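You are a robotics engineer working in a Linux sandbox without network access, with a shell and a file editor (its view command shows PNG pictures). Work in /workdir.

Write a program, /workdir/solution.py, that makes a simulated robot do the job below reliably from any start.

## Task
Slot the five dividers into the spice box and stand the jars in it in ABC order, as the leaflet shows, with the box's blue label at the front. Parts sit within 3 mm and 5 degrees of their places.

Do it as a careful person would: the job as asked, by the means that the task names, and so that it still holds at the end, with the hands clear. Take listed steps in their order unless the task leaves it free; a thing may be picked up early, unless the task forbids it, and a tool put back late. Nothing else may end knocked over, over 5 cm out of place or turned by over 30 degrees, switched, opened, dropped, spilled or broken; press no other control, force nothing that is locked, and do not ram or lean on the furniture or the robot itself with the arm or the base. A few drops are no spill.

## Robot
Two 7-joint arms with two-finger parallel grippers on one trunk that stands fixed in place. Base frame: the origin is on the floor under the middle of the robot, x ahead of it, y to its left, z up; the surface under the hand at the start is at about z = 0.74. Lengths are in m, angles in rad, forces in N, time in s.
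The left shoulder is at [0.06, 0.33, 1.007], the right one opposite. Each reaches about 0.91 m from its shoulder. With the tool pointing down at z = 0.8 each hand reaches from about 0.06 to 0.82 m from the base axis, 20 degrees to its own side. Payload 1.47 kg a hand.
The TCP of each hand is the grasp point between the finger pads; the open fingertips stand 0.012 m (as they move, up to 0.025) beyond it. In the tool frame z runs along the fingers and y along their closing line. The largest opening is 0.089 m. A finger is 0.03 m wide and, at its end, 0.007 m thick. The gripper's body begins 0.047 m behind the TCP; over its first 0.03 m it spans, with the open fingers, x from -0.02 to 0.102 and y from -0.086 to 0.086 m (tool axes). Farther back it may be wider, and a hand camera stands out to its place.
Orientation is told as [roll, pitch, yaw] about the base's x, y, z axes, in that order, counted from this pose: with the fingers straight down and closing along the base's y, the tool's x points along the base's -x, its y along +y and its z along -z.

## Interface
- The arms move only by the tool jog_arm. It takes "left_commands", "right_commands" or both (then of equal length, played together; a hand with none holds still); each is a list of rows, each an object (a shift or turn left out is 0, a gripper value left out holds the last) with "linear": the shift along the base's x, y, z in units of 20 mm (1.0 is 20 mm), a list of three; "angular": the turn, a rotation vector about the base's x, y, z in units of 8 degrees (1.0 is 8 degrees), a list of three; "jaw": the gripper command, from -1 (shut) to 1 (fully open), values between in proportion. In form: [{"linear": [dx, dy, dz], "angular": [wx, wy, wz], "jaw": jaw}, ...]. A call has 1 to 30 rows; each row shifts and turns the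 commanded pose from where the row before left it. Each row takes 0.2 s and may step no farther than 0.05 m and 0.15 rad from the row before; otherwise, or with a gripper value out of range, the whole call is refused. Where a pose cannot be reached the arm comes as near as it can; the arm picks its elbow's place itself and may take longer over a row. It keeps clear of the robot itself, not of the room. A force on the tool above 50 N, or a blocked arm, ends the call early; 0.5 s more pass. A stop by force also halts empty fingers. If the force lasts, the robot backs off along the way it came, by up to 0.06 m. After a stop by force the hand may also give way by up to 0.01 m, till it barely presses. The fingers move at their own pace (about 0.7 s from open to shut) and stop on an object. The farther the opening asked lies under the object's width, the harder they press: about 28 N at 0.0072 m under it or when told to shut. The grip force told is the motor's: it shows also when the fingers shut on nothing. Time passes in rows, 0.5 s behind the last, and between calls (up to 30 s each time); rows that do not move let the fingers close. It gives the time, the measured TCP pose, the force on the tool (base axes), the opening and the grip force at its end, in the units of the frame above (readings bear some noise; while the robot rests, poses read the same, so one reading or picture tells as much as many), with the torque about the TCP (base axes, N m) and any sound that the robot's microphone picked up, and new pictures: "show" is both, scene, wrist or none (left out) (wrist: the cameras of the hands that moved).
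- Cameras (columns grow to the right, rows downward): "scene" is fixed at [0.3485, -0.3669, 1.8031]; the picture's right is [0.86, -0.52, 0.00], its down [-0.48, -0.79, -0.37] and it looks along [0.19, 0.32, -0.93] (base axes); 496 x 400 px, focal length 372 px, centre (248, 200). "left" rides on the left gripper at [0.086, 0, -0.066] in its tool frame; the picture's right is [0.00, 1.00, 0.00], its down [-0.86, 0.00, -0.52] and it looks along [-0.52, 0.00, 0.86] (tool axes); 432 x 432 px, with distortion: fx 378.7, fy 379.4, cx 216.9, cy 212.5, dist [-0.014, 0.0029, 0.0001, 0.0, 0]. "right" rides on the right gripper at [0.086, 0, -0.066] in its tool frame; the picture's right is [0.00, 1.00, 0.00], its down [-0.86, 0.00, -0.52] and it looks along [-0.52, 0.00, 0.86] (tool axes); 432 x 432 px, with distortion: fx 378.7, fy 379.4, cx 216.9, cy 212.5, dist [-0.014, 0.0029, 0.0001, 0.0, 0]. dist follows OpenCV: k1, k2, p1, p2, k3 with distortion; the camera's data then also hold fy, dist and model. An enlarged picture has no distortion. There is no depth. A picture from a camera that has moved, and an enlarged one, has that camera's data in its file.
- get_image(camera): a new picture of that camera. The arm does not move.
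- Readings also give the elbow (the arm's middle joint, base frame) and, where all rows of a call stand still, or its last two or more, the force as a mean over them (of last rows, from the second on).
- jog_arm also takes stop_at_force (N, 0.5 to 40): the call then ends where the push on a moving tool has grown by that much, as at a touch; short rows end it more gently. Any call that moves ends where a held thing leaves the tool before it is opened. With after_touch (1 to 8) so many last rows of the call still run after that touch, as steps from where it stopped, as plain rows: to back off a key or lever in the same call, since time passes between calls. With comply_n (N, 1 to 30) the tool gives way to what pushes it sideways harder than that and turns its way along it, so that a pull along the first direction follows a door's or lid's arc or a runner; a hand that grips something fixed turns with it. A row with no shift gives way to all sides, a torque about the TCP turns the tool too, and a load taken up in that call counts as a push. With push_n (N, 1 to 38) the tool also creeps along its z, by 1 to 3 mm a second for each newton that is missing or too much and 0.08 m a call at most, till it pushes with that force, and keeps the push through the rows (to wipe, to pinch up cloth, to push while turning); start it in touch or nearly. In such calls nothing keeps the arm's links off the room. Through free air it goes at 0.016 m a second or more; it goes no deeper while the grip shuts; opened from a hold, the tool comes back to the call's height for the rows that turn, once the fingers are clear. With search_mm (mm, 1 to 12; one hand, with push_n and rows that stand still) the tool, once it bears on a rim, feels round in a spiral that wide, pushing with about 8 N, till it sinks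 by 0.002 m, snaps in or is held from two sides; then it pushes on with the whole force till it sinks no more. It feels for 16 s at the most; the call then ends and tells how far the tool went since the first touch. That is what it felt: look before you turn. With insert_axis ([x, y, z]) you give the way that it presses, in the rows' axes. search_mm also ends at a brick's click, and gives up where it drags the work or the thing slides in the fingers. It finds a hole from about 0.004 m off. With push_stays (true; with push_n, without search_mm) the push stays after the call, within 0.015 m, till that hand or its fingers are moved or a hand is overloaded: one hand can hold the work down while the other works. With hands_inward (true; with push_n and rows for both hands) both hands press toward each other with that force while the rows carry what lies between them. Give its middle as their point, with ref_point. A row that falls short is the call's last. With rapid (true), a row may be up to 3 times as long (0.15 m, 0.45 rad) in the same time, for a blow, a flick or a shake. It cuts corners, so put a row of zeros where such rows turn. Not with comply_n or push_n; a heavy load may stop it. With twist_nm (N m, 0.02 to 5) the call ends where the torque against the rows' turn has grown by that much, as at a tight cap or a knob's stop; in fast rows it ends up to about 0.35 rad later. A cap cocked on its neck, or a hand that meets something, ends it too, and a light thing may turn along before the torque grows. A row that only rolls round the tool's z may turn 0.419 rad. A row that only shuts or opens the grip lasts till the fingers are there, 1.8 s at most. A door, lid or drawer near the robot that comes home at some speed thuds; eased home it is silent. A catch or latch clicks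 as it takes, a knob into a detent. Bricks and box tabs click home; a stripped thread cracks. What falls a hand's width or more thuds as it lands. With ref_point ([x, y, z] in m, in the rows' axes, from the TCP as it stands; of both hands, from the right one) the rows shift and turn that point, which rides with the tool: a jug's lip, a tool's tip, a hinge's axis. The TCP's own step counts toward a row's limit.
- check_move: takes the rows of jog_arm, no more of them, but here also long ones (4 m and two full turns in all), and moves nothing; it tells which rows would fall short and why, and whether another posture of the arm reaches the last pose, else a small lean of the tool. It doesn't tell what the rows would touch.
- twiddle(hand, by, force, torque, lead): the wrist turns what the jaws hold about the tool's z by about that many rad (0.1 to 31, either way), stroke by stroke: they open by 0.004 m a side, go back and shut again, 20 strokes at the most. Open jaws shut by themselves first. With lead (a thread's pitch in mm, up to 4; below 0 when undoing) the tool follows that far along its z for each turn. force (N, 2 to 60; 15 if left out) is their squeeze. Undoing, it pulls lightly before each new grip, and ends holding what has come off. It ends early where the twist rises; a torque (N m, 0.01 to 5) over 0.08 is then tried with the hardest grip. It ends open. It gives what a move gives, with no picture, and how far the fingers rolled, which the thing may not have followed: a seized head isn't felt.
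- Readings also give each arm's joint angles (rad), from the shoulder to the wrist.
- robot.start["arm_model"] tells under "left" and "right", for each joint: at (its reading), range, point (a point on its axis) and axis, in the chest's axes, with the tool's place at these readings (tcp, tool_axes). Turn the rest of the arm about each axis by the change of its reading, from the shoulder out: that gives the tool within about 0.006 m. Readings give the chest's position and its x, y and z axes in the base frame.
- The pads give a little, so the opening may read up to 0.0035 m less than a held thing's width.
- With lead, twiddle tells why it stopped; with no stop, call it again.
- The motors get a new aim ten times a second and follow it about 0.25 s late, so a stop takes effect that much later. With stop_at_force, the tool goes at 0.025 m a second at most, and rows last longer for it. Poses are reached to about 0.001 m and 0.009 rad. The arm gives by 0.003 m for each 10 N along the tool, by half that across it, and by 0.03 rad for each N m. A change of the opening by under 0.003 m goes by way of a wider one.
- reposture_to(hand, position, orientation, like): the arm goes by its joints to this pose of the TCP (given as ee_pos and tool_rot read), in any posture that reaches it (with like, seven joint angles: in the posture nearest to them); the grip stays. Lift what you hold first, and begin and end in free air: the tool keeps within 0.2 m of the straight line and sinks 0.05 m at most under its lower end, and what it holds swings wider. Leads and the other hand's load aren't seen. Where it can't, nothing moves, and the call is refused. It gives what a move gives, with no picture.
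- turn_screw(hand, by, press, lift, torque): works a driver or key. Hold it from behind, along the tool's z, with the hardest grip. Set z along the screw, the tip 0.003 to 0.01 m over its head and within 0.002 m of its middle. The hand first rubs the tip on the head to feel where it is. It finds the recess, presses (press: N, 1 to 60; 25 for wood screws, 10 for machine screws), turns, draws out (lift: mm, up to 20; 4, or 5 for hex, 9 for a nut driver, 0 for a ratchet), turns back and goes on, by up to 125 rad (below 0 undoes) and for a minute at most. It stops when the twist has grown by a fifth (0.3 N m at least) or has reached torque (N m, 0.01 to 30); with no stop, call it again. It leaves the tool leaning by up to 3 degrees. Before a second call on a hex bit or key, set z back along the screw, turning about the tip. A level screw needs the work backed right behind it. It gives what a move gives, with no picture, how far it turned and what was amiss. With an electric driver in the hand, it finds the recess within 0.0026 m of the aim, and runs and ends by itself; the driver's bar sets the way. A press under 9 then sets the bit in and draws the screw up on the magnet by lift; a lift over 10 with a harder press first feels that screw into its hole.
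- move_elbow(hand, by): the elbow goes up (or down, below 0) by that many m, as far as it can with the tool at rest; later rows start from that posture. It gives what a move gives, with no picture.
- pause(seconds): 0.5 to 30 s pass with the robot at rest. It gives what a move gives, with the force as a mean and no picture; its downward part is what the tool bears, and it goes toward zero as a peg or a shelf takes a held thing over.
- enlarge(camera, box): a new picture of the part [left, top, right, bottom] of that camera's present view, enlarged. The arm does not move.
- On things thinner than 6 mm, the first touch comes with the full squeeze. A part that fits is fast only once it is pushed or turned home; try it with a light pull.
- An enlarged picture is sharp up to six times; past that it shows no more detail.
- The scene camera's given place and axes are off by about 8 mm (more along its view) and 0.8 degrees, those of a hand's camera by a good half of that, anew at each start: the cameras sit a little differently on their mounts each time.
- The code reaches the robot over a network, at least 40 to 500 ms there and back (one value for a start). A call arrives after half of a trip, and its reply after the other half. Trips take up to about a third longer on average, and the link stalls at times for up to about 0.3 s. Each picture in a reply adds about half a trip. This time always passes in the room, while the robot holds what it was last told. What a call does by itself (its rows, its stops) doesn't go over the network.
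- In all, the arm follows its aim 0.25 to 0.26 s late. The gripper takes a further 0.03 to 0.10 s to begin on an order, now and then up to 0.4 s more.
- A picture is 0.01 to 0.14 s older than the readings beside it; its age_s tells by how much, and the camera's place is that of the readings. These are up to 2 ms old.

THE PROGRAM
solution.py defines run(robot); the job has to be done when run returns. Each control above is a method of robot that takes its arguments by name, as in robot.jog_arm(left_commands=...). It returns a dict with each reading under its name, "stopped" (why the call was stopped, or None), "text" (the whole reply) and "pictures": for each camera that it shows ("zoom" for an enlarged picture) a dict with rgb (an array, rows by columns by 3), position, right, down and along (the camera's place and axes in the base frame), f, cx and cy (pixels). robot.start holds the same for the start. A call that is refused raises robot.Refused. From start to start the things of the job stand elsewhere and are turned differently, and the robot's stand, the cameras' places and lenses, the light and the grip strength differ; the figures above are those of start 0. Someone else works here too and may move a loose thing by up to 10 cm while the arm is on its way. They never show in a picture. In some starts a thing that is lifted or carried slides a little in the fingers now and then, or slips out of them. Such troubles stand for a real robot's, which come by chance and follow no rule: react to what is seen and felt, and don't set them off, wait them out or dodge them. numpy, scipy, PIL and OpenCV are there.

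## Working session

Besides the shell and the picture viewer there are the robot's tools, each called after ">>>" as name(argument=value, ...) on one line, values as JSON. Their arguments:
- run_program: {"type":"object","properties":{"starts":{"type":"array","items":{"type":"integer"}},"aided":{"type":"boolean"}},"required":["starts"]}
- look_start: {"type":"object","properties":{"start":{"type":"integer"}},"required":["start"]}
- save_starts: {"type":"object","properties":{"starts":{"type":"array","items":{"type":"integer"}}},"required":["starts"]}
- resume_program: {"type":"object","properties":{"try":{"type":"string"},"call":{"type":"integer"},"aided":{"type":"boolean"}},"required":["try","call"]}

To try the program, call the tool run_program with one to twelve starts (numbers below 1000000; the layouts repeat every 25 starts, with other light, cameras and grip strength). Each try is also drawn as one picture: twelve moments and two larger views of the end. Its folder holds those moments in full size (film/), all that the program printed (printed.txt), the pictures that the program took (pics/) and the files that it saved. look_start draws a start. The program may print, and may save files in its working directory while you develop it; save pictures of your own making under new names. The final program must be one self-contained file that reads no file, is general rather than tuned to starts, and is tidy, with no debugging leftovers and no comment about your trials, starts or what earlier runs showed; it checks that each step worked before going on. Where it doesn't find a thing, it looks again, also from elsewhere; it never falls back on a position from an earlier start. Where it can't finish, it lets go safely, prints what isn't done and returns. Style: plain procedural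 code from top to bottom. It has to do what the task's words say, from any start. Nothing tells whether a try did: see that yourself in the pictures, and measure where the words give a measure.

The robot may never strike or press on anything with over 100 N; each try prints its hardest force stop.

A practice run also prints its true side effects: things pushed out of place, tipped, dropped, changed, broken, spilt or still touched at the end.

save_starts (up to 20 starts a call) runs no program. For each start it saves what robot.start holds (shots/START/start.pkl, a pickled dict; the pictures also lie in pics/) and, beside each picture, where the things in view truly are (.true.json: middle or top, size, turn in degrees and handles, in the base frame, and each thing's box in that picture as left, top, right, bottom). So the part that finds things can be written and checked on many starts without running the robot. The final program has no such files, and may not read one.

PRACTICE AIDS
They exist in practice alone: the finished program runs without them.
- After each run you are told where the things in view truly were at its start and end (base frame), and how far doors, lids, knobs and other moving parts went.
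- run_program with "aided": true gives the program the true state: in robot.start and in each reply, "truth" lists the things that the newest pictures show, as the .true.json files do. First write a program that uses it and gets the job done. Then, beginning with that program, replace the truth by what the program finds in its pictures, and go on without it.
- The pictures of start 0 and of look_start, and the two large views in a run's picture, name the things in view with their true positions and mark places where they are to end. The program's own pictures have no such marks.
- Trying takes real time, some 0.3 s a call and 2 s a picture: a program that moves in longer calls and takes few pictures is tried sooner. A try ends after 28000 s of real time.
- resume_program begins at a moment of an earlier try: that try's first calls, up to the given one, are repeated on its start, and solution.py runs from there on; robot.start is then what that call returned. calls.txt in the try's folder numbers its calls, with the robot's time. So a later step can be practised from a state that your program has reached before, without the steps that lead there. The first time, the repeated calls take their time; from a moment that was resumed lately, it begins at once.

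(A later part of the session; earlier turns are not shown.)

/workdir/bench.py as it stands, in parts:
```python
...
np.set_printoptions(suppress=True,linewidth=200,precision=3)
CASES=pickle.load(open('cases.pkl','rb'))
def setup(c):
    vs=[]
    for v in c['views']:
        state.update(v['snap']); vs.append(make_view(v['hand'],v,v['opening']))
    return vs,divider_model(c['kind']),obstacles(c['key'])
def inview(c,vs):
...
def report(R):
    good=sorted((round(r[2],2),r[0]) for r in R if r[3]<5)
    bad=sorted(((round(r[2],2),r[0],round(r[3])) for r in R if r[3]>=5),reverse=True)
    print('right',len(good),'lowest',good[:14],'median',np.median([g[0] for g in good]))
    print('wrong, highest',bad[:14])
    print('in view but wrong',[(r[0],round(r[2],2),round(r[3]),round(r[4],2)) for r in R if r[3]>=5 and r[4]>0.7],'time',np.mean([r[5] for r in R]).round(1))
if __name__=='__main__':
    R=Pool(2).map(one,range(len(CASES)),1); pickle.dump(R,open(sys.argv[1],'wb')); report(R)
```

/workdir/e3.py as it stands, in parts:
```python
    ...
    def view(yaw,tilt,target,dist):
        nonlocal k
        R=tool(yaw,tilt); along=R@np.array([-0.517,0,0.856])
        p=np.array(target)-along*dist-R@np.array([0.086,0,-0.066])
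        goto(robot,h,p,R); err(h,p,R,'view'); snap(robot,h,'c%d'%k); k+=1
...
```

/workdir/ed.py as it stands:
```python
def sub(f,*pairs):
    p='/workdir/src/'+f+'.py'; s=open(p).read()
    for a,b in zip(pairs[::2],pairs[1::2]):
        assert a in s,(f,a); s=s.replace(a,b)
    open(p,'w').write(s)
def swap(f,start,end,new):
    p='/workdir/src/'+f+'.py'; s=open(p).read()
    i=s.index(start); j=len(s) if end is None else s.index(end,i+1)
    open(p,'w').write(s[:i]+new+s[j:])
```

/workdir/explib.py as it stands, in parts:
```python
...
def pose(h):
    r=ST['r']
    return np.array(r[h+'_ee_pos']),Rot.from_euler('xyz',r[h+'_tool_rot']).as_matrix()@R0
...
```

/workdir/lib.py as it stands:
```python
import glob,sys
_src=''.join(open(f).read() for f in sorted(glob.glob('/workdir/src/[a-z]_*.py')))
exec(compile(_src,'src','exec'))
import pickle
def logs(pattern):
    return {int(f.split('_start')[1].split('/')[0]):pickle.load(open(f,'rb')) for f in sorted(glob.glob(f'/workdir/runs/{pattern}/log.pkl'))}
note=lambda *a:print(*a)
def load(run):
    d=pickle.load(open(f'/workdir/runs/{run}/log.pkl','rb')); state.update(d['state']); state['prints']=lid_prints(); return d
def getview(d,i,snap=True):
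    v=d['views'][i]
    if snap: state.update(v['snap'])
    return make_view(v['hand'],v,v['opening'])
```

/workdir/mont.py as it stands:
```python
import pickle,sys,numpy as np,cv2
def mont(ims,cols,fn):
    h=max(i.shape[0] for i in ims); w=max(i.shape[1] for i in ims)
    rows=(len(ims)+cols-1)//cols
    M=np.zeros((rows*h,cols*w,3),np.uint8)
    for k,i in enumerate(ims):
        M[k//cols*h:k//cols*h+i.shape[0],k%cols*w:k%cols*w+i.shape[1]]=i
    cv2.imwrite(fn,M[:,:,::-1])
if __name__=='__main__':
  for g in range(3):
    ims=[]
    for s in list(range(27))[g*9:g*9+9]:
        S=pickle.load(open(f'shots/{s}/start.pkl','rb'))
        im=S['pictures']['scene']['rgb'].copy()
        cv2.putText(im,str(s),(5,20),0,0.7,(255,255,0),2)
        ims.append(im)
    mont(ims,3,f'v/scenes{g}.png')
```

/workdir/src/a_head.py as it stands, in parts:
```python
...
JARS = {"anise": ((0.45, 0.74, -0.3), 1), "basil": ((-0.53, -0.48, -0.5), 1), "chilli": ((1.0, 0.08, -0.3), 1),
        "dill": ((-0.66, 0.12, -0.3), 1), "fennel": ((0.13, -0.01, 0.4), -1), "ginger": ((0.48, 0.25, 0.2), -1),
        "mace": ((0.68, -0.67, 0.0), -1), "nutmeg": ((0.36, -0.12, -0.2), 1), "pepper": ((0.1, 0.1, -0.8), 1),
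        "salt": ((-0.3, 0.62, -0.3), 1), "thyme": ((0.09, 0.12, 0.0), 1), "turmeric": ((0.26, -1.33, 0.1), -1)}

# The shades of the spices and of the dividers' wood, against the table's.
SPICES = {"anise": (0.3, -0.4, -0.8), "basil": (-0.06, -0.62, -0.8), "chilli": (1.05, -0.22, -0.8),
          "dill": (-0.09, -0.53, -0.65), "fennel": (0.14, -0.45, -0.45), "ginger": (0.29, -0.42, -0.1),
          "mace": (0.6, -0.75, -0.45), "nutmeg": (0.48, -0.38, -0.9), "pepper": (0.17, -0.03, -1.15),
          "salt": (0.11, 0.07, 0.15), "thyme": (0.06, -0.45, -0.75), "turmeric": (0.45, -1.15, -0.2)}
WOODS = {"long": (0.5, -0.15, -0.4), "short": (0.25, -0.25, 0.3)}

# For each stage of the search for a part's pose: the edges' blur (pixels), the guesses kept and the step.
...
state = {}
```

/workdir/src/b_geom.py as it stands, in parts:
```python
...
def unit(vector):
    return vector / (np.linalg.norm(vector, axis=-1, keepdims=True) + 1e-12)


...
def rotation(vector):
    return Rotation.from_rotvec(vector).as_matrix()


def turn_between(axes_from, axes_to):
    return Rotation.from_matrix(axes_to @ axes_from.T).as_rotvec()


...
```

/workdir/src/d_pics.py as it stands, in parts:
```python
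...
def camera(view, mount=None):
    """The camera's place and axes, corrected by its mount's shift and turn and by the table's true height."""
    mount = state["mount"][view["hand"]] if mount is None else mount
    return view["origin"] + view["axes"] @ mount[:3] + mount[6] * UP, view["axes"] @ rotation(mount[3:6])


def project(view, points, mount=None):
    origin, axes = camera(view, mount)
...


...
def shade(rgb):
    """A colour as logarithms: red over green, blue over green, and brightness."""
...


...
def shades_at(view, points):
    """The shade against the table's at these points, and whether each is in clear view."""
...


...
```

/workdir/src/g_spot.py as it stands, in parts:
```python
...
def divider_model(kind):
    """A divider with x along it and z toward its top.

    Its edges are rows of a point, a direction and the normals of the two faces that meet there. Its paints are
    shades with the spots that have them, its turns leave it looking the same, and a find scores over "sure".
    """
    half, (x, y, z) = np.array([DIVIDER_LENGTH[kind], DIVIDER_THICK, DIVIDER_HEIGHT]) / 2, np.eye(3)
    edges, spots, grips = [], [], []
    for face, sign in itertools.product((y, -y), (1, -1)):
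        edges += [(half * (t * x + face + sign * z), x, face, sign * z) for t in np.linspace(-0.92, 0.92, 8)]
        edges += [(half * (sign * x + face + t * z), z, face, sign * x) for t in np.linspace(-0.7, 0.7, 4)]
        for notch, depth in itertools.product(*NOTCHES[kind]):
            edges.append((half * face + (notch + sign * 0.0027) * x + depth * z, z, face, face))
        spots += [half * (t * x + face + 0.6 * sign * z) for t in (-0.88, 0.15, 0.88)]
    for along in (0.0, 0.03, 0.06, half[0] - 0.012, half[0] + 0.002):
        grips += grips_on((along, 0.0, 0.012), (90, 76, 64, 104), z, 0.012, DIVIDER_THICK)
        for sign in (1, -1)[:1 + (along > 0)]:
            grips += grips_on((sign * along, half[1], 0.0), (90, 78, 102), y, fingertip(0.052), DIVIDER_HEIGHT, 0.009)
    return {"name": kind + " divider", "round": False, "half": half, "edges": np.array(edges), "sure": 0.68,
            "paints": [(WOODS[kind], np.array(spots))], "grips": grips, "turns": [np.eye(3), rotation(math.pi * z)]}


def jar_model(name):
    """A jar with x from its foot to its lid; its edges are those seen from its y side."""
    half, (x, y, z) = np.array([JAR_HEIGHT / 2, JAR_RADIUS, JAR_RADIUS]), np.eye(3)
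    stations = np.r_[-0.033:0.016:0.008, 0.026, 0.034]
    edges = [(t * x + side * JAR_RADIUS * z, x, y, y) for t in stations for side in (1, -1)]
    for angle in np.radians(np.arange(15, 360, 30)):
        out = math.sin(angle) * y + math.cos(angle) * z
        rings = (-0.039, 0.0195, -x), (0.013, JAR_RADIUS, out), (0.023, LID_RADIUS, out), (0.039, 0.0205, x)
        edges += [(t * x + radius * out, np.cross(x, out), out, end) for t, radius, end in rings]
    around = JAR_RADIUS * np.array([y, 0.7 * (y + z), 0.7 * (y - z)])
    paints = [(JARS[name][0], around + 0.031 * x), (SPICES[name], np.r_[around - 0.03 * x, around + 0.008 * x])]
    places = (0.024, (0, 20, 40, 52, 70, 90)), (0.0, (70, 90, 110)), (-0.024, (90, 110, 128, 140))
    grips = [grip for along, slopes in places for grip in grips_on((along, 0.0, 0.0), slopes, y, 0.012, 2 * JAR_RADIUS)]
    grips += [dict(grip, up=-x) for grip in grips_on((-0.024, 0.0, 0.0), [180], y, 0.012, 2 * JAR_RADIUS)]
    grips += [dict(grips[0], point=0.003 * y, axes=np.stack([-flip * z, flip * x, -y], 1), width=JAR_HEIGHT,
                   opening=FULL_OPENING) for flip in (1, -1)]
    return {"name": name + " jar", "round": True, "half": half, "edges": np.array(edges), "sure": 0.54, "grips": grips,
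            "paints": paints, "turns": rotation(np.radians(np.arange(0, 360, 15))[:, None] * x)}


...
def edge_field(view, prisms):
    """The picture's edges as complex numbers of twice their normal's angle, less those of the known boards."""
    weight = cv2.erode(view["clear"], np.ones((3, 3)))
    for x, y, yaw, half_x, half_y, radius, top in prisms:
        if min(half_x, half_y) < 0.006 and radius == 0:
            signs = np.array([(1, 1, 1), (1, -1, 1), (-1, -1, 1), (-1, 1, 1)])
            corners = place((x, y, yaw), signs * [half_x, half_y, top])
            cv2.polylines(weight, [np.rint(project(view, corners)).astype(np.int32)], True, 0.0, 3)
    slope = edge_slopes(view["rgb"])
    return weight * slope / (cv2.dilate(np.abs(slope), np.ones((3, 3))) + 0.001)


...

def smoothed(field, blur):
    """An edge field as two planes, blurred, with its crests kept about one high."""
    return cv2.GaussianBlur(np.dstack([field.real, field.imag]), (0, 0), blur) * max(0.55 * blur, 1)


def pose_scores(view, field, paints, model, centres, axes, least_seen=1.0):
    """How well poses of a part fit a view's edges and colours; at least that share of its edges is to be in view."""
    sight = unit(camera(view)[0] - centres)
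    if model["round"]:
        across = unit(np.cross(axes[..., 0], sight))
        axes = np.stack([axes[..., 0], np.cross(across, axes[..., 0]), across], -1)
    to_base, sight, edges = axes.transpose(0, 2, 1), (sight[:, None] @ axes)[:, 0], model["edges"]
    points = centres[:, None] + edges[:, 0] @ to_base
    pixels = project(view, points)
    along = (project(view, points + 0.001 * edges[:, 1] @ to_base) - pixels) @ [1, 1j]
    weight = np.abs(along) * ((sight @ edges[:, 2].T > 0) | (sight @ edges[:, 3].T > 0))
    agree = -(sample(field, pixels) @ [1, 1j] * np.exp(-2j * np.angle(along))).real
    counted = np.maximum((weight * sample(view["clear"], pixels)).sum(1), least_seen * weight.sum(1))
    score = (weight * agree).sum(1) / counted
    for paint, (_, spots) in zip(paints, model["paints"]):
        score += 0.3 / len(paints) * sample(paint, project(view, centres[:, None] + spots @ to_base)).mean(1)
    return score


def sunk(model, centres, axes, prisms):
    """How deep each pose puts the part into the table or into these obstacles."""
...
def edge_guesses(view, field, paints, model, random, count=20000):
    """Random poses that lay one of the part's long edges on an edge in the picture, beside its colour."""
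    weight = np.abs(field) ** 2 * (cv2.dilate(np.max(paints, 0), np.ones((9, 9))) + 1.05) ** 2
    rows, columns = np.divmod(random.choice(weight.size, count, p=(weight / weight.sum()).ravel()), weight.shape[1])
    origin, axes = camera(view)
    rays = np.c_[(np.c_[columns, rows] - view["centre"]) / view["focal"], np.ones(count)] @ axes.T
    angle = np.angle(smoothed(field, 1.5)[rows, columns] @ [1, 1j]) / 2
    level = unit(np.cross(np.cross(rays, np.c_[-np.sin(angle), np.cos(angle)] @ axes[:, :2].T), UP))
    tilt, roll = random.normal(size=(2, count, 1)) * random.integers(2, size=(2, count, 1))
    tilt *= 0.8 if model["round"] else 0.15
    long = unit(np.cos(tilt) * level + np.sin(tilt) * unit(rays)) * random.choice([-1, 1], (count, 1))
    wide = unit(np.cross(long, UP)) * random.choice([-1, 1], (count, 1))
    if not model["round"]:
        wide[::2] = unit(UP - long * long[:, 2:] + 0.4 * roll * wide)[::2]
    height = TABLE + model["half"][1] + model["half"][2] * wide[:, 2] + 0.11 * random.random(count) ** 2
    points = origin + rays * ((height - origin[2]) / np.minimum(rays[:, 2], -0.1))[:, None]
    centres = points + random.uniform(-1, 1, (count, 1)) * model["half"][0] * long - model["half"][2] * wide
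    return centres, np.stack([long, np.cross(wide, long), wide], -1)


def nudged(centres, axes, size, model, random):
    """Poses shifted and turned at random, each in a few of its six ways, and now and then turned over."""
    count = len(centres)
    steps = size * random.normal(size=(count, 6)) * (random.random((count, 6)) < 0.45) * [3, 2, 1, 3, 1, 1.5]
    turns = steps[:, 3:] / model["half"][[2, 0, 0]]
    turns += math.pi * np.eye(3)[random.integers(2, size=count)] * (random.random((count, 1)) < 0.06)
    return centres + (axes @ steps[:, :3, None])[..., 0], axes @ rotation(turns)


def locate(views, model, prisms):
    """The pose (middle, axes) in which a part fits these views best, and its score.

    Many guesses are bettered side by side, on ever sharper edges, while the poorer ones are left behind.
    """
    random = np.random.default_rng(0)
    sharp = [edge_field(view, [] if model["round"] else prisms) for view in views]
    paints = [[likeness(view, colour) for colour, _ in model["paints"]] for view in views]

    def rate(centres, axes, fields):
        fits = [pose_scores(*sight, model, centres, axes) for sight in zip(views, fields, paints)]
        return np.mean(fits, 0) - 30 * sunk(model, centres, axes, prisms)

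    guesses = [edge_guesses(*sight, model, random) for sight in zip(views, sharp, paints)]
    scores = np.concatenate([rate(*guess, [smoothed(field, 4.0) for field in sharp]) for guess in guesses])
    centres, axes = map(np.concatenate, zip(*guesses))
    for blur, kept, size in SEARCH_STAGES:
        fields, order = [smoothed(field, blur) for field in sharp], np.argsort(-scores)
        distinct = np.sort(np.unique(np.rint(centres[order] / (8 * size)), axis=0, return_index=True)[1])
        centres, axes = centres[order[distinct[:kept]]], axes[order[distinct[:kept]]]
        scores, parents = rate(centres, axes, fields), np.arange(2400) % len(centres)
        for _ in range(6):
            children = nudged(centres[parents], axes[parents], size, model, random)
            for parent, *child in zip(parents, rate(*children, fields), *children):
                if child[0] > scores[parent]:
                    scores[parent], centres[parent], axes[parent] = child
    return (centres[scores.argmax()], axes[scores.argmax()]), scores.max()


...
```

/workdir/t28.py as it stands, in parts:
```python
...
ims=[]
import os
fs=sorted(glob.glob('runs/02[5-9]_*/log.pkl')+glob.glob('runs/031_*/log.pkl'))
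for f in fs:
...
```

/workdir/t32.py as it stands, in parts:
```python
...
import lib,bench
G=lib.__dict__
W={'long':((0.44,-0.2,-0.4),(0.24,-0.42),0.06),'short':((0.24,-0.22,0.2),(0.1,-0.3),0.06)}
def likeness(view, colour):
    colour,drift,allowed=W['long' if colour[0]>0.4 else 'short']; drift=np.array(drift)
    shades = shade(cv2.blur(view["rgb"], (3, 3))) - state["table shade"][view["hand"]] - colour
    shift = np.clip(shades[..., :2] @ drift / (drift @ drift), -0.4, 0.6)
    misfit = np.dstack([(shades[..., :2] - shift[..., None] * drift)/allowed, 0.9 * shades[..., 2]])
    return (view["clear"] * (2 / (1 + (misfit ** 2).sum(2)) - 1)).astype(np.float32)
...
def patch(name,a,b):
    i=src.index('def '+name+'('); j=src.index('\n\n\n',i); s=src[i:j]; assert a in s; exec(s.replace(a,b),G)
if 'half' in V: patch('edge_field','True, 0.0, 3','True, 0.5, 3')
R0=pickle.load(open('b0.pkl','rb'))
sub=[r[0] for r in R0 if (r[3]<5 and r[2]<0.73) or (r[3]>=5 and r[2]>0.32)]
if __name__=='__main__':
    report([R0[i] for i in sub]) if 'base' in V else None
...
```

```bash
cd /workdir && cat > t33.py <<'E'
from bench import *
R=pickle.load(open('b0.pkl','rb'))
from mont import mont
ims=[]
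for i in (95,6,38,63):
    c=CASES[i]; vs,m,pr=setup(c); pose=R[i][1]
    for v in vs:
        sp=m['paints'][0][1]; P=(pose[0]+sp@pose[1].T); px=project(v,P)
        sh,seen=shades_at(dict(v,rgb=cv2.blur(v['rgb'],(3,3))),P[None])
        print(i,c['kind'],(unit(camera(v)[0]-pose[0])@pose[1]).round(2),np.median(sh[0][seen[0]],0).round(2),(sh[0]@[1,.55,0]).round(2))
        im=v['rgb'].astype(np.uint8).copy()
        for p in px: cv2.circle(im,tuple(np.rint(p).astype(int)),1,(0,0,255),-1)
        ims.append(cv2.resize(im,None,fx=0.7,fy=0.7,interpolation=cv2.INTER_AREA))
mont(ims,6,'v/a.png')
E
python t33.py
```

```text
95 long [-0.17  0.3   0.94] [ 0.34 -0.18 -0.96] [0.23 0.23 0.24 0.12 0.16 0.18 0.3  0.31 0.3  0.18 0.22 0.21]
95 long [ 0.01 -0.01  1.  ] [ 0.23 -0.09 -0.46] [0.17 0.23 0.16 0.22 0.24 0.22 0.17 0.23 0.15 0.2  0.23 0.18]
95 long [ 0.29 -0.17  0.94] [ 0.3  -0.11 -0.63] [0.25 0.3  0.25 0.23 0.25 0.24 0.2  0.2  0.21 0.09 0.16 0.13]
6 long [-0.34 -0.31  0.89] [ 0.37 -0.21 -0.63] [0.3  0.31 0.11 0.26 0.24 0.1  0.25 0.24 0.15 0.23 0.21 0.12]
6 long [-0.29 -0.    0.96] [ 0.22 -0.04 -0.29] [0.23 0.21 0.15 0.24 0.21 0.21 0.19 0.17 0.14 0.19 0.18 0.16]
6 long [-0.4   0.28  0.87] [ 0.3  -0.16 -1.01] [0.24 0.24 0.17 0.17 0.15 0.13 0.3  0.27 0.27 0.2  0.21 0.19]
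38 long [-0.43 -0.27  0.86] [ 0.38 -0.21 -0.62] [0.34 0.32 0.29 0.26 0.26 0.25 0.25 0.27 0.25 0.23 0.22 0.2 ]
38 long [-0.29 -0.    0.96] [ 0.21 -0.05 -0.35] [0.25 0.2  0.15 0.25 0.22 0.22 0.17 0.17 0.16 0.18 0.18 0.2 ]
38 long [-0.3   0.32  0.9 ] [ 0.29 -0.19 -1.16] [0.18 0.18 0.12 0.21 0.16 0.15 0.32 0.29 0.14 0.18 0.17 0.13]
63 long [-0.32 -0.15  0.94] [ 0.36 -0.18 -0.5 ] [0.31 0.31 0.23 0.27 0.26 0.25 0.26 0.27 0.22 0.16 0.19 0.15]
63 long [-0.01  0.01  1.  ] [ 0.3  -0.13 -0.53] [0.22 0.29 0.2  0.24 0.29 0.24 0.19 0.24 0.16 0.22 0.26 0.2 ]
63 long [0.19 0.3  0.93] [ 0.35 -0.21 -1.07] [0.22 0.22 0.22 0.17 0.2  0.19 0.31 0.3  0.27 0.22 0.2  0.22]
```

View /workdir/v/a.png

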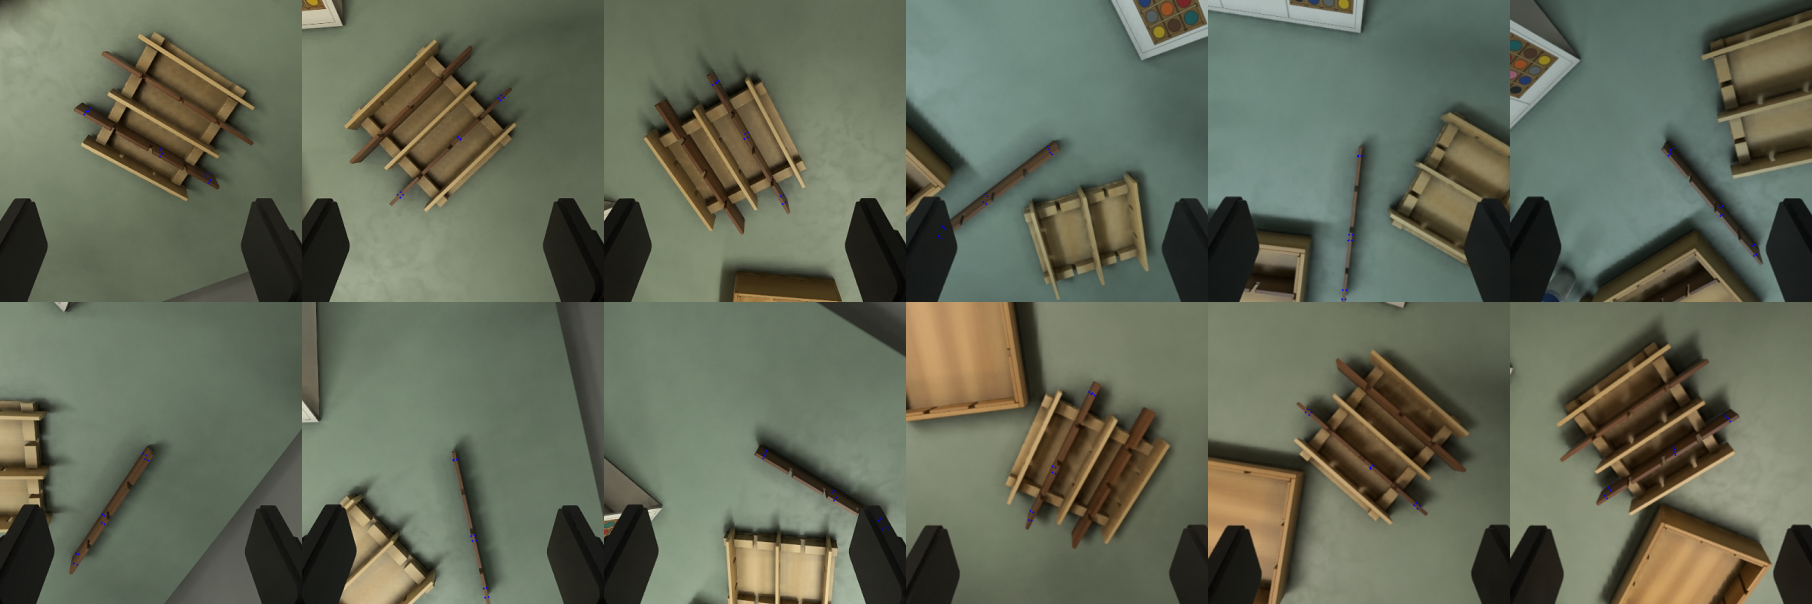

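```bash
cd /workdir && python - <<'E'
s=open('t32.py').read()
s=s.replace("if 'half' in V:","""A=float(V[0]); W={k:(v[0],v[1],A) for k,v in W.items()}
patch('divider_model','spots += [half * (t * x + face + 0.6 * sign * z) for t in (-0.88, 0.15, 0.88)]','spots += [half * (t * x * face[1] + 0.85 * sign * z) for t in (0.13, 0.65, 0.92)]'); bench.divider_model=G['divider_model']
if 'half' in V:""")
open('t32.py','w').write(s)
E
export OMP_NUM_THREADS=1 OPENBLAS_NUM_THREADS=1; python t32.py 0.08 half;  python t32.py 0.11 half; python t32.py 0.11
```

```text
right 25 lowest [(0.39, 119), (0.52, 68), (0.54, 118), (0.57, 67), (0.59, 44), (0.61, 115), (0.64, 6), (0.65, 38), (0.66, 95), (0.68, 2), (0.68, 96), (0.7, 56), (0.7, 98), (0.73, 63)] median 0.7
wrong, highest [(0.62, 80, 6), (0.57, 117, 11), (0.56, 46, 7), (0.52, 47, 28), (0.52, 12, 41), (0.52, 11, 39), (0.52, 4, 7), (0.46, 15, 6), (0.45, 20, 156), (0.45, 17, 151), (0.36, 120, 177), (0.31, 70, 133), (0.21, 21, 339), (0.15, 72, 102)]
in view but wrong [(4, 0.52, 7, np.float64(0.74)), (12, 0.52, 41, np.float64(1.0)), (17, 0.45, 151, np.float64(0.85)), (46, 0.56, 7, np.float64(1.0)), (47, 0.52, 28, np.float64(1.0)), (80, 0.62, 6, np.float64(0.93)), (117, 0.57, 11, np.float64(1.0))] time 5.7
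right 26 lowest [(0.42, 119), (0.47, 15), (0.53, 68), (0.55, 118), (0.59, 67), (0.63, 44), (0.65, 115), (0.67, 117), (0.68, 6), (0.68, 38), (0.69, 95), (0.71, 2), (0.71, 96), (0.73, 98)] median 0.72
wrong, highest [(0.6, 80, 6), (0.57, 46, 8), (0.57, 12, 28), (0.56, 16, 25), (0.56, 11, 10), (0.53, 47, 28), (0.52, 4, 10), (0.47, 17, 151), (0.43, 120, 181), (0.37, 20, 149), (0.33, 70, 133), (0.24, 21, 338), (0.17, 72, 161)]
in view but wrong [(4, 0.52, 10, np.float64(0.74)), (12, 0.57, 28, np.float64(1.0)), (16, 0.56, 25, np.float64(1.0)), (17, 0.47, 151, np.float64(0.85)), (46, 0.57, 8, np.float64(1.0)), (47, 0.53, 28, np.float64(1.0)), (80, 0.6, 6, np.float64(0.93))] time 5.8
right 28 lowest [(0.3, 119), (0.33, 120), (0.46, 118), (0.47, 15), (0.49, 68), (0.54, 4), (0.56, 67), (0.63, 44), (0.67, 6), (0.68, 38), (0.69, 95), (0.71, 2), (0.71, 96), (0.72, 66)] median 0.725
wrong, highest [(0.63, 80, 6), (0.56, 117, 10), (0.54, 47, 26), (0.53, 46, 14), (0.53, 11, 39), (0.52, 115, 7), (0.42, 17, 115), (0.37, 20, 173), (0.2, 70, 131), (0.19, 72, 105), (0.18, 21, 145)]
in view but wrong [(17, 0.42, 115, np.float64(0.85)), (46, 0.53, 14, np.float64(1.0)), (47, 0.54, 26, np.float64(1.0)), (80, 0.63, 6, np.float64(0.93)), (115, 0.52, 7, np.float64(1.0)), (117, 0.56, 10, np.float64(1.0))] time 6.1
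```

```bash
cd /workdir && cat > t34.py <<'E'
import sys; sys.argv=['x','0.09','half']
exec(open('t32.py').read().split("if __name__")[0])
def refine(vs,m,pr,c,A):
    sharp=[G['edge_field'](v,pr) for v in vs]; paints=[[likeness(v,cc) for cc,_ in m['paints']] for v in vs]; rng=np.random.default_rng(0)
    C,Ax=c[None].copy(),A[None].copy(); out=[]
    for blur,size in ((1.5,0.0003),(0.6,0.00025)):
        F=[smoothed(f,blur) for f in sharp]
        for _ in range(4):
            cc,aa=nudged(np.repeat(C,400,0),np.repeat(Ax,400,0),size,m,rng); cc=np.r_[C,cc]; aa=np.r_[Ax,aa]
            s=np.mean([pose_scores(*x,m,cc,aa) for x in zip(vs,F,paints)],0)-30*sunk(m,cc,aa,pr); k=s.argmax(); C,Ax=cc[k:k+1],aa[k:k+1]
    for b in (4.0,2.5,1.5,0.6): out.append(np.mean([pose_scores(v,smoothed(f,b),p,m,C,Ax) for v,f,p in zip(vs,sharp,paints)]).round(2))
    return np.array(out),(30*sunk(m,C,Ax,pr)).round(2),1000*(C[0]-c)
for i,j in ((11,12),(12,12),(47,47),(46,47),(80,81),(4,5),(16,12),(17,12)):
    c=CASES[i]; vs,m,pr=setup(c); pose=R0[j][1]
    print(i,c['run'],*refine(vs,m,pr,*pose))
    p,s=locate(vs,m,pr); print('     found',round(s,2),(1000*(p[0]-pose[0])@pose[1]).round(1),np.degrees(turn_between(pose[1],p[1])@pose[1]).round(),refine(vs,m,pr,*p)[:2])
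E
export OMP_NUM_THREADS=1 OPENBLAS_NUM_THREADS=1; python t34.py
```

```text
11 027_start403 [0.51 0.47 0.46 0.56] [0.] [-0.421  0.367 -0.749]
     found 0.56 [-1.2 10.   2.2] [   1.    8. -174.] (array([0.53, 0.49, 0.47, 0.56]), array([0.]))
12 027_start403 [0.74 0.7  0.69 0.86] [0.] [-0.037  0.003 -0.195]
     found 0.77 [-0.9  3.6  0.5] [   0.    8. -177.] (array([0.74, 0.7 , 0.69, 0.86]), array([0.]))
47 028_start408 [0.7  0.67 0.68 0.86] [0.] [-0.054  0.06  -0.071]
     found 0.58 [0.7 6.2 2.7] [-6.  2. -4.] (array([0.67, 0.61, 0.57, 0.64]), array([0.]))
46 028_start408 [0.69 0.65 0.65 0.81] [0.] [-0.006  0.067 -0.042]
     found 0.56 [0.6 6.8 4. ] [-5.  4. -6.] (array([0.62, 0.55, 0.51, 0.57]), array([0.]))
80 029_start414 [0.62 0.53 0.5  0.63] [0.] [-0.093  0.026  0.113]
     found 0.62 [ 0.1 -1.7  5.7] [-35.  -2.   2.] (array([0.72, 0.61, 0.55, 0.62]), array([0.]))
4 027_start402 [0.52 0.43 0.41 0.5 ] [0.] [1.208 2.832 0.347]
     found 0.54 [-2.4 -0.3  0.8] [ -14.    3. -179.] (array([0.56, 0.46, 0.44, 0.54]), array([0.]))
16 027_start403 [0.71 0.68 0.68 0.85] [0.] [ 0.019 -0.054  0.564]
     found 0.54 [-3.9 24.4  7.1] [ 0. -3. 13.] (array([0.53, 0.49, 0.48, 0.54]), array([0.]))
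17 027_start403 [0.6  0.58 0.58 0.72] [0.] [-0.047 -0.003  0.007]
     found 0.46 [126.9  68.4  45.7] [ -24.  125. -107.] (array([0.55, 0.44, 0.4 , 0.46]), array([0.]))
```

```bash
cd /workdir && PYTHONPATH=/workdir python - <<'E'
from ed import *
sub('a_head','''# The shades of the spices and of the dividers' wood, against the table's.
''','''# The shades of the spices, against the table's.
''','''WOODS = {"long": (0.5, -0.15, -0.4), "short": (0.25, -0.25, 0.3)}
''','''
# The shade of each divider's wood, and the way it drifts from glare to shadow.
WOODS = {"long": ((0.44, -0.2, -0.4), (0.24, -0.42)), "short": ((0.24, -0.22, 0.2), (0.1, -0.3))}
''')
sub('g_spot','''        spots += [half * (t * x + face + 0.6 * sign * z) for t in (-0.88, 0.15, 0.88)]
''','''        spots += [half * (t * face[1] * x + 0.85 * sign * z) for t in (0.13, 0.65, 0.92)]
''','''    Its edges are rows of a point, a direction and the normals of the two faces that meet there. Its paints are
    shades with the spots that have them, its turns leave it looking the same, and a find scores over "sure".
''','''    Its edges are rows of a point, a direction and the normals of the two faces that meet there. Its paints are
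    spots with the shade they have, its turns leave it looking the same, and a find scores over "sure".
''','''"paints": [(WOODS[kind], np.array(spots))], "grips": grips, "turns": [np.eye(3), rotation(math.pi * z)]}''',
'''"paints": [(np.array(spots), *WOODS[kind], 0.09)], "grips": grips, "turns": [np.eye(3), rotation(math.pi * z)]}''',
'''    paints = [(JARS[name][0], around + 0.031 * x), (SPICES[name], np.r_[around - 0.03 * x, around + 0.008 * x])]
''','''    coats = (around + 0.031 * x, JARS[name][0]), (np.r_[around - 0.03 * x, around + 0.008 * x], SPICES[name])
    paints = [(spots, colour, colour[:2], 0.1 + 0.15 * math.hypot(*colour[:2])) for spots, colour in coats]
''','True, 0.0, 3','True, 0.5, 3','normal\'s angle, less those of the known boards','normal\'s angle; the known boards\' count half',
'for paint, (_, spots) in zip','for paint, (spots, *_) in zip',
'[[likeness(view, colour) for colour, _ in model["paints"]]','[[likeness(view, *paint[1:]) for paint in model["paints"]]')
swap('g_spot','def likeness','def smoothed','''def likeness(view, colour, drift, allowed):
    """How like a shade each pixel is, from -1 to 1; glare and shadow may shift the shade along the drift."""
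    error = shade(cv2.blur(view["rgb"], (3, 3))) - state["table shade"][view["hand"]] - colour
    shift = np.clip(error[..., :2] @ drift / np.dot(drift, drift), -0.4, 0.6)
    misfit = np.dstack([(error[..., :2] - shift[..., None] * drift) / allowed, 0.9 * error[..., 2]])
    return (view["clear"] * (2 / (1 + (misfit ** 2).sum(2)) - 1)).astype(np.float32)


''')
swap('g_spot','def nudged','def locate','''def nudged(centres, axes, size, model, random):
    """Poses shifted and turned about an edge at random, each in a few of its six ways, and now and then turned over."""
    count = len(centres)
    steps = size * random.standard_t(3, (count, 6)) * (random.random((count, 6)) < 0.35) * [3, 1.5, 1, 2, 1, 1]
    turns, pivots = rotation(steps[:, 3:] / model["half"][[2, 0, 0]]), model["half"] * random.integers(-1, 2, (count, 3))
    flips = rotation(math.pi * np.eye(3)[random.integers(2, size=count)] * (random.random((count, 1)) < 0.06))
    shifts = (steps[:, :3] + pivots)[..., None] - turns @ pivots[..., None]
    return centres + (axes @ shifts)[..., 0], axes @ turns @ flips


''')
E
cat > t35.py <<'E'
import sys; V=sys.argv[1:]
from bench import *
import lib,bench
G=lib.__dict__; src=lib._src
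def patch(name,*ab):
    i=src.index('def '+name+'('); j=src.index('\n\n\n',i); s=src[i:j]
    for a,b in zip(ab[::2],ab[1::2]): assert a in s,a; s=s.replace(a,b)
    exec(s,G); bench.__dict__[name]=G[name]
for v in V: exec(v)
R0=pickle.load(open('b0.pkl','rb'))
sub=[r[0] for r in R0 if (r[3]<5 and r[2]<0.73) or (r[3]>=5 and r[2]>0.32)]
if __name__=='__main__':
    R=Pool(2).map(one,sub,1); report(R)
E
export OMP_NUM_THREADS=1 OPENBLAS_NUM_THREADS=1; python t35.py; python t35.py "patch('locate','range(6)','range(14)')"
```

```text
right 29 lowest [(0.4, 119), (0.47, 15), (0.52, 68), (0.54, 4), (0.55, 118), (0.58, 67), (0.6, 44), (0.62, 115), (0.65, 6), (0.65, 117), (0.66, 38), (0.67, 95), (0.69, 2), (0.69, 47)] median 0.69
wrong, highest [(0.62, 80, 5), (0.56, 46, 9), (0.55, 16, 24), (0.52, 11, 39), (0.46, 20, 156), (0.46, 17, 152), (0.42, 120, 181), (0.32, 70, 133), (0.19, 21, 142), (0.16, 72, 173)]
in view but wrong [(16, 0.55, 24, np.float64(1.0)), (17, 0.46, 152, np.float64(0.85)), (46, 0.56, 9, np.float64(1.0)), (80, 0.62, 5, np.float64(0.93))] time 6.1
right 30 lowest [(0.4, 119), (0.47, 15), (0.52, 68), (0.54, 4), (0.55, 118), (0.58, 67), (0.6, 44), (0.62, 115), (0.65, 6), (0.65, 117), (0.67, 38), (0.67, 95), (0.69, 2), (0.69, 96)] median 0.715
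wrong, highest [(0.62, 80, 5), (0.58, 16, 40), (0.52, 11, 39), (0.46, 17, 152), (0.42, 120, 181), (0.4, 20, 186), (0.32, 70, 133), (0.22, 21, 339), (0.17, 72, 159)]
in view but wrong [(16, 0.58, 40, np.float64(1.0)), (17, 0.46, 152, np.float64(0.85)), (80, 0.62, 5, np.float64(0.93))] time 10.5
```

```bash
cd /workdir && export OMP_NUM_THREADS=1 OPENBLAS_NUM_THREADS=1; python t35.py "patch('locate','range(6)','range(10)','2400','max(8 * kept, 2400)','guesses = [edge_guesses(*sight, model, random) for sight in zip(views, sharp, paints)]','guesses = [edge_guesses(*sight, model, random) for sight in zip(views, sharp, paints) for _ in range(3)]')" "G['SEARCH_STAGES'][0]=(4.0,800,0.003)"  "G['SEARCH_STAGES'][1]=(2.5,200,0.002)"
```

```text
right 28 lowest [(0.4, 119), (0.52, 68), (0.54, 4), (0.55, 118), (0.58, 67), (0.6, 44), (0.62, 115), (0.65, 6), (0.65, 117), (0.66, 38), (0.67, 95), (0.69, 2), (0.69, 96), (0.71, 98)] median 0.715
wrong, highest [(0.62, 80, 5), (0.59, 16, 36), (0.57, 46, 7), (0.56, 11, 6), (0.46, 20, 156), (0.46, 17, 152), (0.46, 15, 6), (0.42, 120, 181), (0.32, 70, 133), (0.19, 21, 142), (0.18, 72, 105)]
in view but wrong [(16, 0.59, 36, np.float64(1.0)), (17, 0.46, 152, np.float64(0.85)), (46, 0.57, 7, np.float64(1.0)), (80, 0.62, 5, np.float64(0.93))] time 16.5
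```

```bash
cd /workdir && cat > t36.py <<'E'
from bench import *
from mont import mont
R0=pickle.load(open('b0.pkl','rb')); ims=[]
def draw(im,v,m,pose,col):
    h=m['half']; C=np.array(list(itertools.product((-1,1),repeat=3)))*h; px=project(v,pose[0]+C@pose[1].T)*1.5+0.25
    for a in range(8):
        for b in (1,2,4):
            if not a&b: cv2.line(im,tuple(np.rint(px[a]*16).astype(int)),tuple(np.rint(px[a|b]*16).astype(int)),col,1,cv2.LINE_AA,4)
for i,j in ((16,12),(46,47)):
    c=CASES[i]; vs,m,pr=setup(c); p,s=locate(vs,m,pr); print(s,p,R0[j][1])
    for v in vs:
        im=cv2.resize(v['rgb'].astype(np.uint8),None,fx=1.5,fy=1.5,interpolation=cv2.INTER_CUBIC); draw(im,v,m,p,(255,0,0))
        u=project(v,p[0])*1.5; x,y=np.clip(u-220,0,648-440).astype(int); ims.append(im[y:y+440,x:x+440])
mont(ims,3,'v/a.png')
E
python t36.py
```

```text
0.54767520958944 (array([ 0.519, -0.223,  0.764]), array([[-0.05 ,  0.01 , -0.999],
       [ 0.982,  0.182, -0.047],
       [ 0.181, -0.983, -0.019]])) (array([ 0.525, -0.228,  0.786]), array([[ 0.   ,  0.026, -1.   ],
       [ 0.927,  0.375,  0.01 ],
       [ 0.375, -0.927, -0.024]]))
0.5631576042747645 (array([ 0.577, -0.198,  0.765]), array([[-0.89 ,  0.251, -0.382],
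       [ 0.448,  0.318, -0.836],
       [-0.088, -0.914, -0.395]])) (array([ 0.576, -0.197,  0.774]), array([[-0.878,  0.323, -0.353],
       [ 0.428,  0.204, -0.88 ],
       [-0.212, -0.924, -0.317]]))
```

View /workdir/v/a.png

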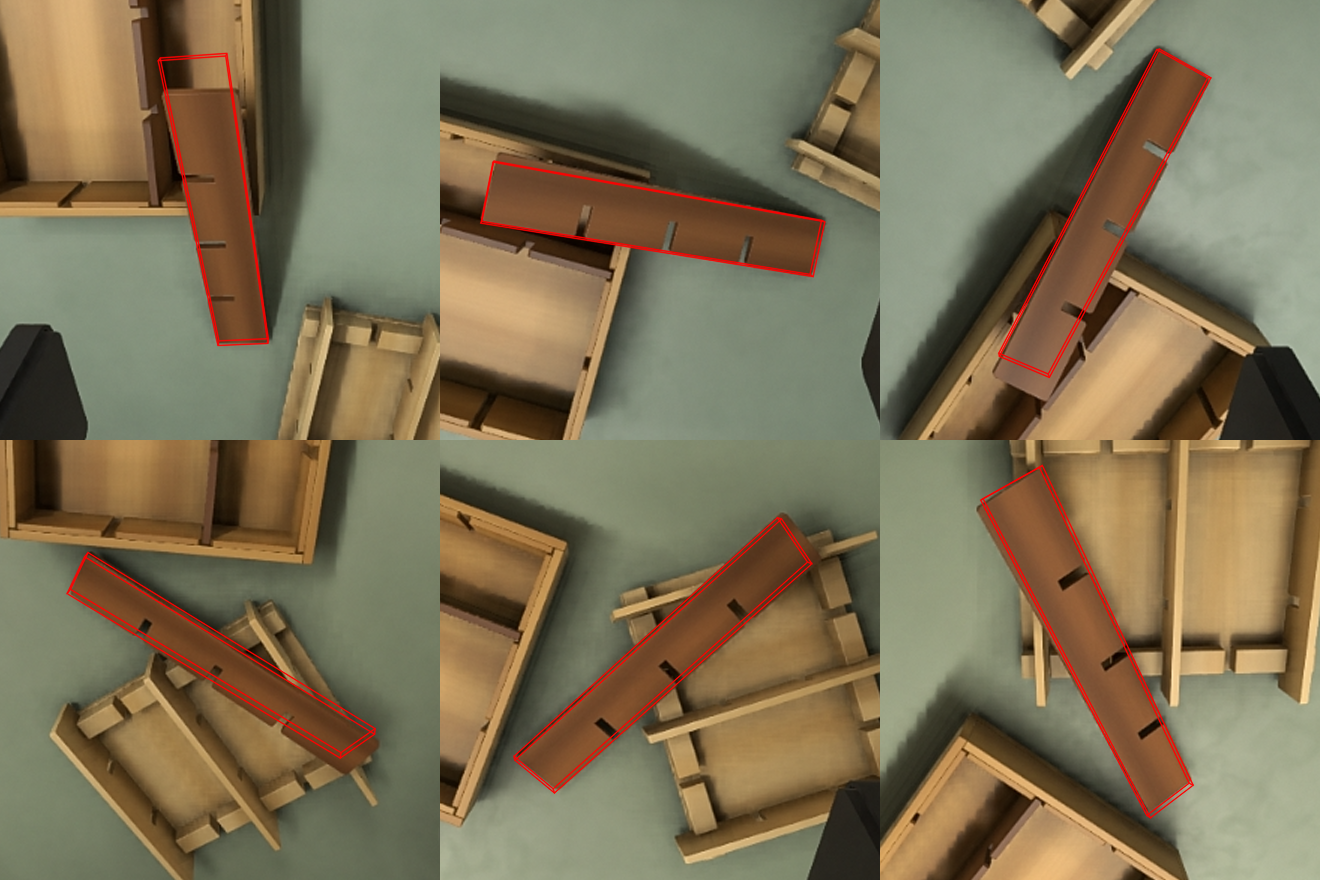

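```bash
cd /workdir && PYTHONPATH=/workdir python - <<'E'
from ed import *
sub('g_spot','def locate(views','''def slid_in_depth(centres, axes, size, model, views, random):
    """Poses with each end slid at random along the line of sight of one view, in which they look much as before."""
    eyes = random.choice([camera(view)[0] for view in views], (len(centres), 1))
    ends = centres[:, None] + np.array([[1], [-1]]) * model["half"][0] * axes[:, None, :, 0]
    ends += unit(ends - eyes) * 4 * size * random.standard_t(3, (len(centres), 2, 1))
    return ends.mean(1), rotation(np.cross(axes[..., 0], unit(ends[:, 0] - ends[:, 1]))) @ axes


def locate(views''','''        for _ in range(6):
            children = nudged(centres[parents], axes[parents], size, model, random)
''','''        for generation in range(10):
            if generation % 3 == 1:
                children = slid_in_depth(centres[parents], axes[parents], size, model, views, random)
            else:
                children = nudged(centres[parents], axes[parents], size, model, random)
''','tilt *= 0.8 if model["round"] else 0.15','tilt *= 0.8 if model["round"] else 0.3')
E
export OMP_NUM_THREADS=1 OPENBLAS_NUM_THREADS=1; python t35.py; python t35.py "patch('locate','default_rng(0)','default_rng(1)')"
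```

```text
right 31 lowest [(0.4, 119), (0.52, 68), (0.54, 4), (0.55, 118), (0.58, 67), (0.6, 44), (0.62, 115), (0.65, 6), (0.65, 117), (0.66, 38), (0.67, 95), (0.69, 2), (0.69, 96), (0.71, 98)] median 0.72
wrong, highest [(0.63, 80, 5), (0.55, 11, 10), (0.46, 20, 156), (0.46, 15, 5), (0.42, 120, 181), (0.32, 70, 133), (0.19, 21, 143), (0.17, 72, 159)]
in view but wrong [(80, 0.63, 5, np.float64(0.93))] time 8.4
right 31 lowest [(0.4, 119), (0.47, 15), (0.52, 68), (0.54, 4), (0.55, 118), (0.58, 67), (0.6, 44), (0.62, 115), (0.65, 6), (0.65, 117), (0.66, 38), (0.67, 95), (0.69, 2), (0.69, 96)] median 0.72
wrong, highest [(0.62, 80, 5), (0.56, 11, 6), (0.46, 20, 156), (0.46, 17, 152), (0.42, 120, 181), (0.32, 70, 133), (0.22, 21, 176), (0.17, 72, 155)]
in view but wrong [(17, 0.46, 152, np.float64(0.85)), (80, 0.62, 5, np.float64(0.93))] time 9.4
```

```bash
cd /workdir && cat > t37.py <<'E'
from lib import *
import re
cases=[]
for f in sorted(glob.glob('runs/02[789]_*')+glob.glob('runs/031_*')):
    d=load(f[5:]); episode=[]
    def flush():
        global episode
        if not episode: return
        allv=[i for c in episode for i in c['idx']]
        T=[t for i in allv for t in d['views'][i].get('truth',[]) if t['name']==episode[0]['key']+' jar']
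        for c in episode[:5]:
            c['truth']=T[-1] if T else None
            c['views']=[{k:v for k,v in d['views'][i].items() if k!='truth'} for i in c['idx']]
            if T: cases.append(c)
        episode=[]
    for l in open(f+'/notes.txt'):
        m=re.search(r' v(\d+)\] located (\w+) jar \[.*?\] ([-\d.]+)',l)
        if m:
            n=int(m[1]); idx=[i for i in range(n-3,n) if d['views'][i]['tag']=='look_at<look_around' and (not episode or i>episode[-1]['idx'][-1])]
            if len(idx)>1: episode.append(dict(run=f[5:],idx=idx,kind='jar',key=m[2],old=float(m[3])))
        elif 'TRUE' not in l and 'settle' not in l and 'straighten' not in l: flush()
    flush()
pickle.dump(cases,open('jcases.pkl','wb')); print(len(cases))
E
python t37.py; python - <<'E'
s=open('/workdir/bench.py').read()
s=s.replace("CASES=pickle.load(open('cases.pkl','rb'))","import os\nCASES=pickle.load(open(os.environ.get('CASES','cases.pkl'),'rb'))").replace("divider_model(c['kind']),","(jar_model(c['key']) if c['kind']=='jar' else divider_model(c['kind'])),")
open('/workdir/bench.py','w').write(s)
s=open('/workdir/lib.py').read()
s=s.replace("import glob,sys","import glob,sys,os").replace("'/workdir/src/[a-z]_*.py'","'/workdir/'+os.environ.get('SRC','src')+'/[a-z]_*.py'")
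open('/workdir/lib.py','w').write(s)
E
export OMP_NUM_THREADS=1 OPENBLAS_NUM_THREADS=1; CASES=jcases.pkl SRC=src_bak_031 python bench.py j0.pkl; CASES=jcases.pkl python bench.py j1.pkl; python bench.py b1.pkl
```

```text
100
right 90 lowest [(0.4, 56), (0.5, 90), (0.56, 91), (0.58, 25), (0.59, 4), (0.6, 3), (0.63, 5), (0.64, 75), (0.65, 89), (0.66, 14), (0.66, 63), (0.67, 87), (0.69, 19), (0.69, 54)] median 0.8
wrong, highest [(0.49, 27, 79), (0.48, 32, 79), (0.46, 29, 82), (0.44, 34, 80), (0.44, 26, 73), (0.41, 31, 81), (0.38, 28, 80), (0.37, 33, 63), (0.28, 35, 57), (0.28, 30, 41)]
in view but wrong [(26, 0.44, 73, np.float64(1.0)), (27, 0.49, 79, np.float64(1.0)), (28, 0.38, 80, np.float64(1.0)), (29, 0.46, 82, np.float64(1.0)), (30, 0.28, 41, np.float64(0.96)), (31, 0.41, 81, np.float64(1.0)), (32, 0.48, 79, np.float64(1.0)), (33, 0.37, 63, np.float64(1.0)), (34, 0.44, 80, np.float64(1.0)), (35, 0.28, 57, np.float64(1.0))] time 6.0
Still running in the background as job /tmp/bash_jobs.1000/6755a4a254f3 (pid 7853).
```

```bash
cd /workdir && tail -6 /tmp/bash_jobs.1000/6755a4a254f3/stdout | sed 's/np.float64//g'; python - <<'E'
import pickle
C=pickle.load(open('/workdir/jcases.pkl','rb'))
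for i in (26,27,30,31,56,90,91): print(i,C[i]['run'],C[i]['idx'],C[i]['truth'])
C=pickle.load(open('/workdir/cases.pkl','rb'))
for i in (20,17,80,4,44,6): print(i,C[i]['run'],C[i]['idx'],C[i]['truth']['centre'])
E
```

```text
right 90 lowest [(0.4, 56), (0.54, 90), (0.58, 91), (0.59, 4), (0.59, 25), (0.6, 3), (0.63, 5), (0.65, 75), (0.66, 14), (0.67, 54), (0.67, 63), (0.67, 89), (0.68, 19), (0.69, 44)] median 0.8
wrong, highest [(0.49, 27, 79), (0.47, 32, 79), (0.45, 26, 79), (0.43, 34, 80), (0.41, 33, 79), (0.41, 31, 81), (0.39, 28, 80), (0.37, 29, 75), (0.26, 30, 28), (0.25, 35, 57)]
in view but wrong [(26, 0.45, 79, (1.0)), (27, 0.49, 79, (1.0)), (28, 0.39, 80, (1.0)), (29, 0.37, 75, (1.0)), (30, 0.26, 28, (0.96)), (31, 0.41, 81, (1.0)), (32, 0.47, 79, (1.0)), (33, 0.41, 79, (1.0)), (34, 0.43, 80, (1.0)), (35, 0.25, 57, (1.0))] time 8.2
right 97 lowest [(0.2, 73), (0.4, 119), (0.52, 68), (0.54, 4), (0.55, 118), (0.58, 67), (0.6, 44), (0.62, 115), (0.65, 6), (0.65, 117), (0.66, 38), (0.67, 45), (0.67, 95), (0.69, 2)] median 0.81
wrong, highest [(0.63, 80, 5), (0.55, 11, 10), (0.46, 20, 156), (0.46, 15, 5), (0.44, 22, 153), (0.42, 120, 181), (0.42, 116, 168), (0.41, 121, 170), (0.4, 122, 87), (0.37, 71, 134), (0.32, 70, 133), (0.31, 75, 131), (0.27, 123, 20), (0.24, 127, 168)]
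in view but wrong [(80, 0.63, 5, (0.93))] time 8.7
26 028_start406 [171, 172, 173] {'name': 'mace jar', 'centre': [0.424, -0.14, 0.791], 'size': [0.043, 0.043, 0.078], 'yaw': -90.0, 'tilt': 0, 'foot_top_z': [0.752, 0.83]}
27 028_start406 [174, 175, 176] {'name': 'mace jar', 'centre': [0.424, -0.14, 0.791], 'size': [0.043, 0.043, 0.078], 'yaw': -90.0, 'tilt': 0, 'foot_top_z': [0.752, 0.83]}
30 028_start406 [183, 184, 185] {'name': 'mace jar', 'centre': [0.424, -0.14, 0.791], 'size': [0.043, 0.043, 0.078], 'yaw': -90.0, 'tilt': 0, 'foot_top_z': [0.752, 0.83]}
31 028_start406 [225, 226, 227] {'name': 'mace jar', 'centre': [0.424, -0.14, 0.791], 'size': [0.043, 0.043, 0.078], 'yaw': -90.0, 'tilt': 0, 'foot_top_z': [0.752, 0.83]}
56 029_start410 [120, 121, 122] {'name': 'mace jar', 'centre': [0.496, 0.274, 0.761], 'size': [0.043, 0.043, 0.078], 'yaw': -103.0, 'tilt': 90, 'foot_top_z': [0.736, 0.786]}
90 029_start417 [175, 176, 177] {'name': 'pepper jar', 'centre': [0.54, 0.113, 0.869], 'size': [0.043, 0.043, 0.078], 'yaw': -67.0, 'tilt': 0, 'foot_top_z': [0.83, 0.908]}
91 029_start417 [178, 179, 180] {'name': 'pepper jar', 'centre': [0.54, 0.113, 0.869], 'size': [0.043, 0.043, 0.078], 'yaw': -67.0, 'tilt': 0, 'foot_top_z': [0.83, 0.908]}
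20 027_start403 [63, 64, 65] [0.526, -0.228, 0.786]
17 027_start403 [54, 55, 56] [0.526, -0.228, 0.786]
80 029_start414 [27, 28, 29] [0.673, -0.425, 0.762]
4 027_start402 [45, 46, 47] [0.664, -0.41, 0.78]
44 028_start408 [24, 25, 26] [0.515, -0.136, 0.742]
6 027_start402 [54, 55, 56] [0.581, -0.261, 0.76]
```

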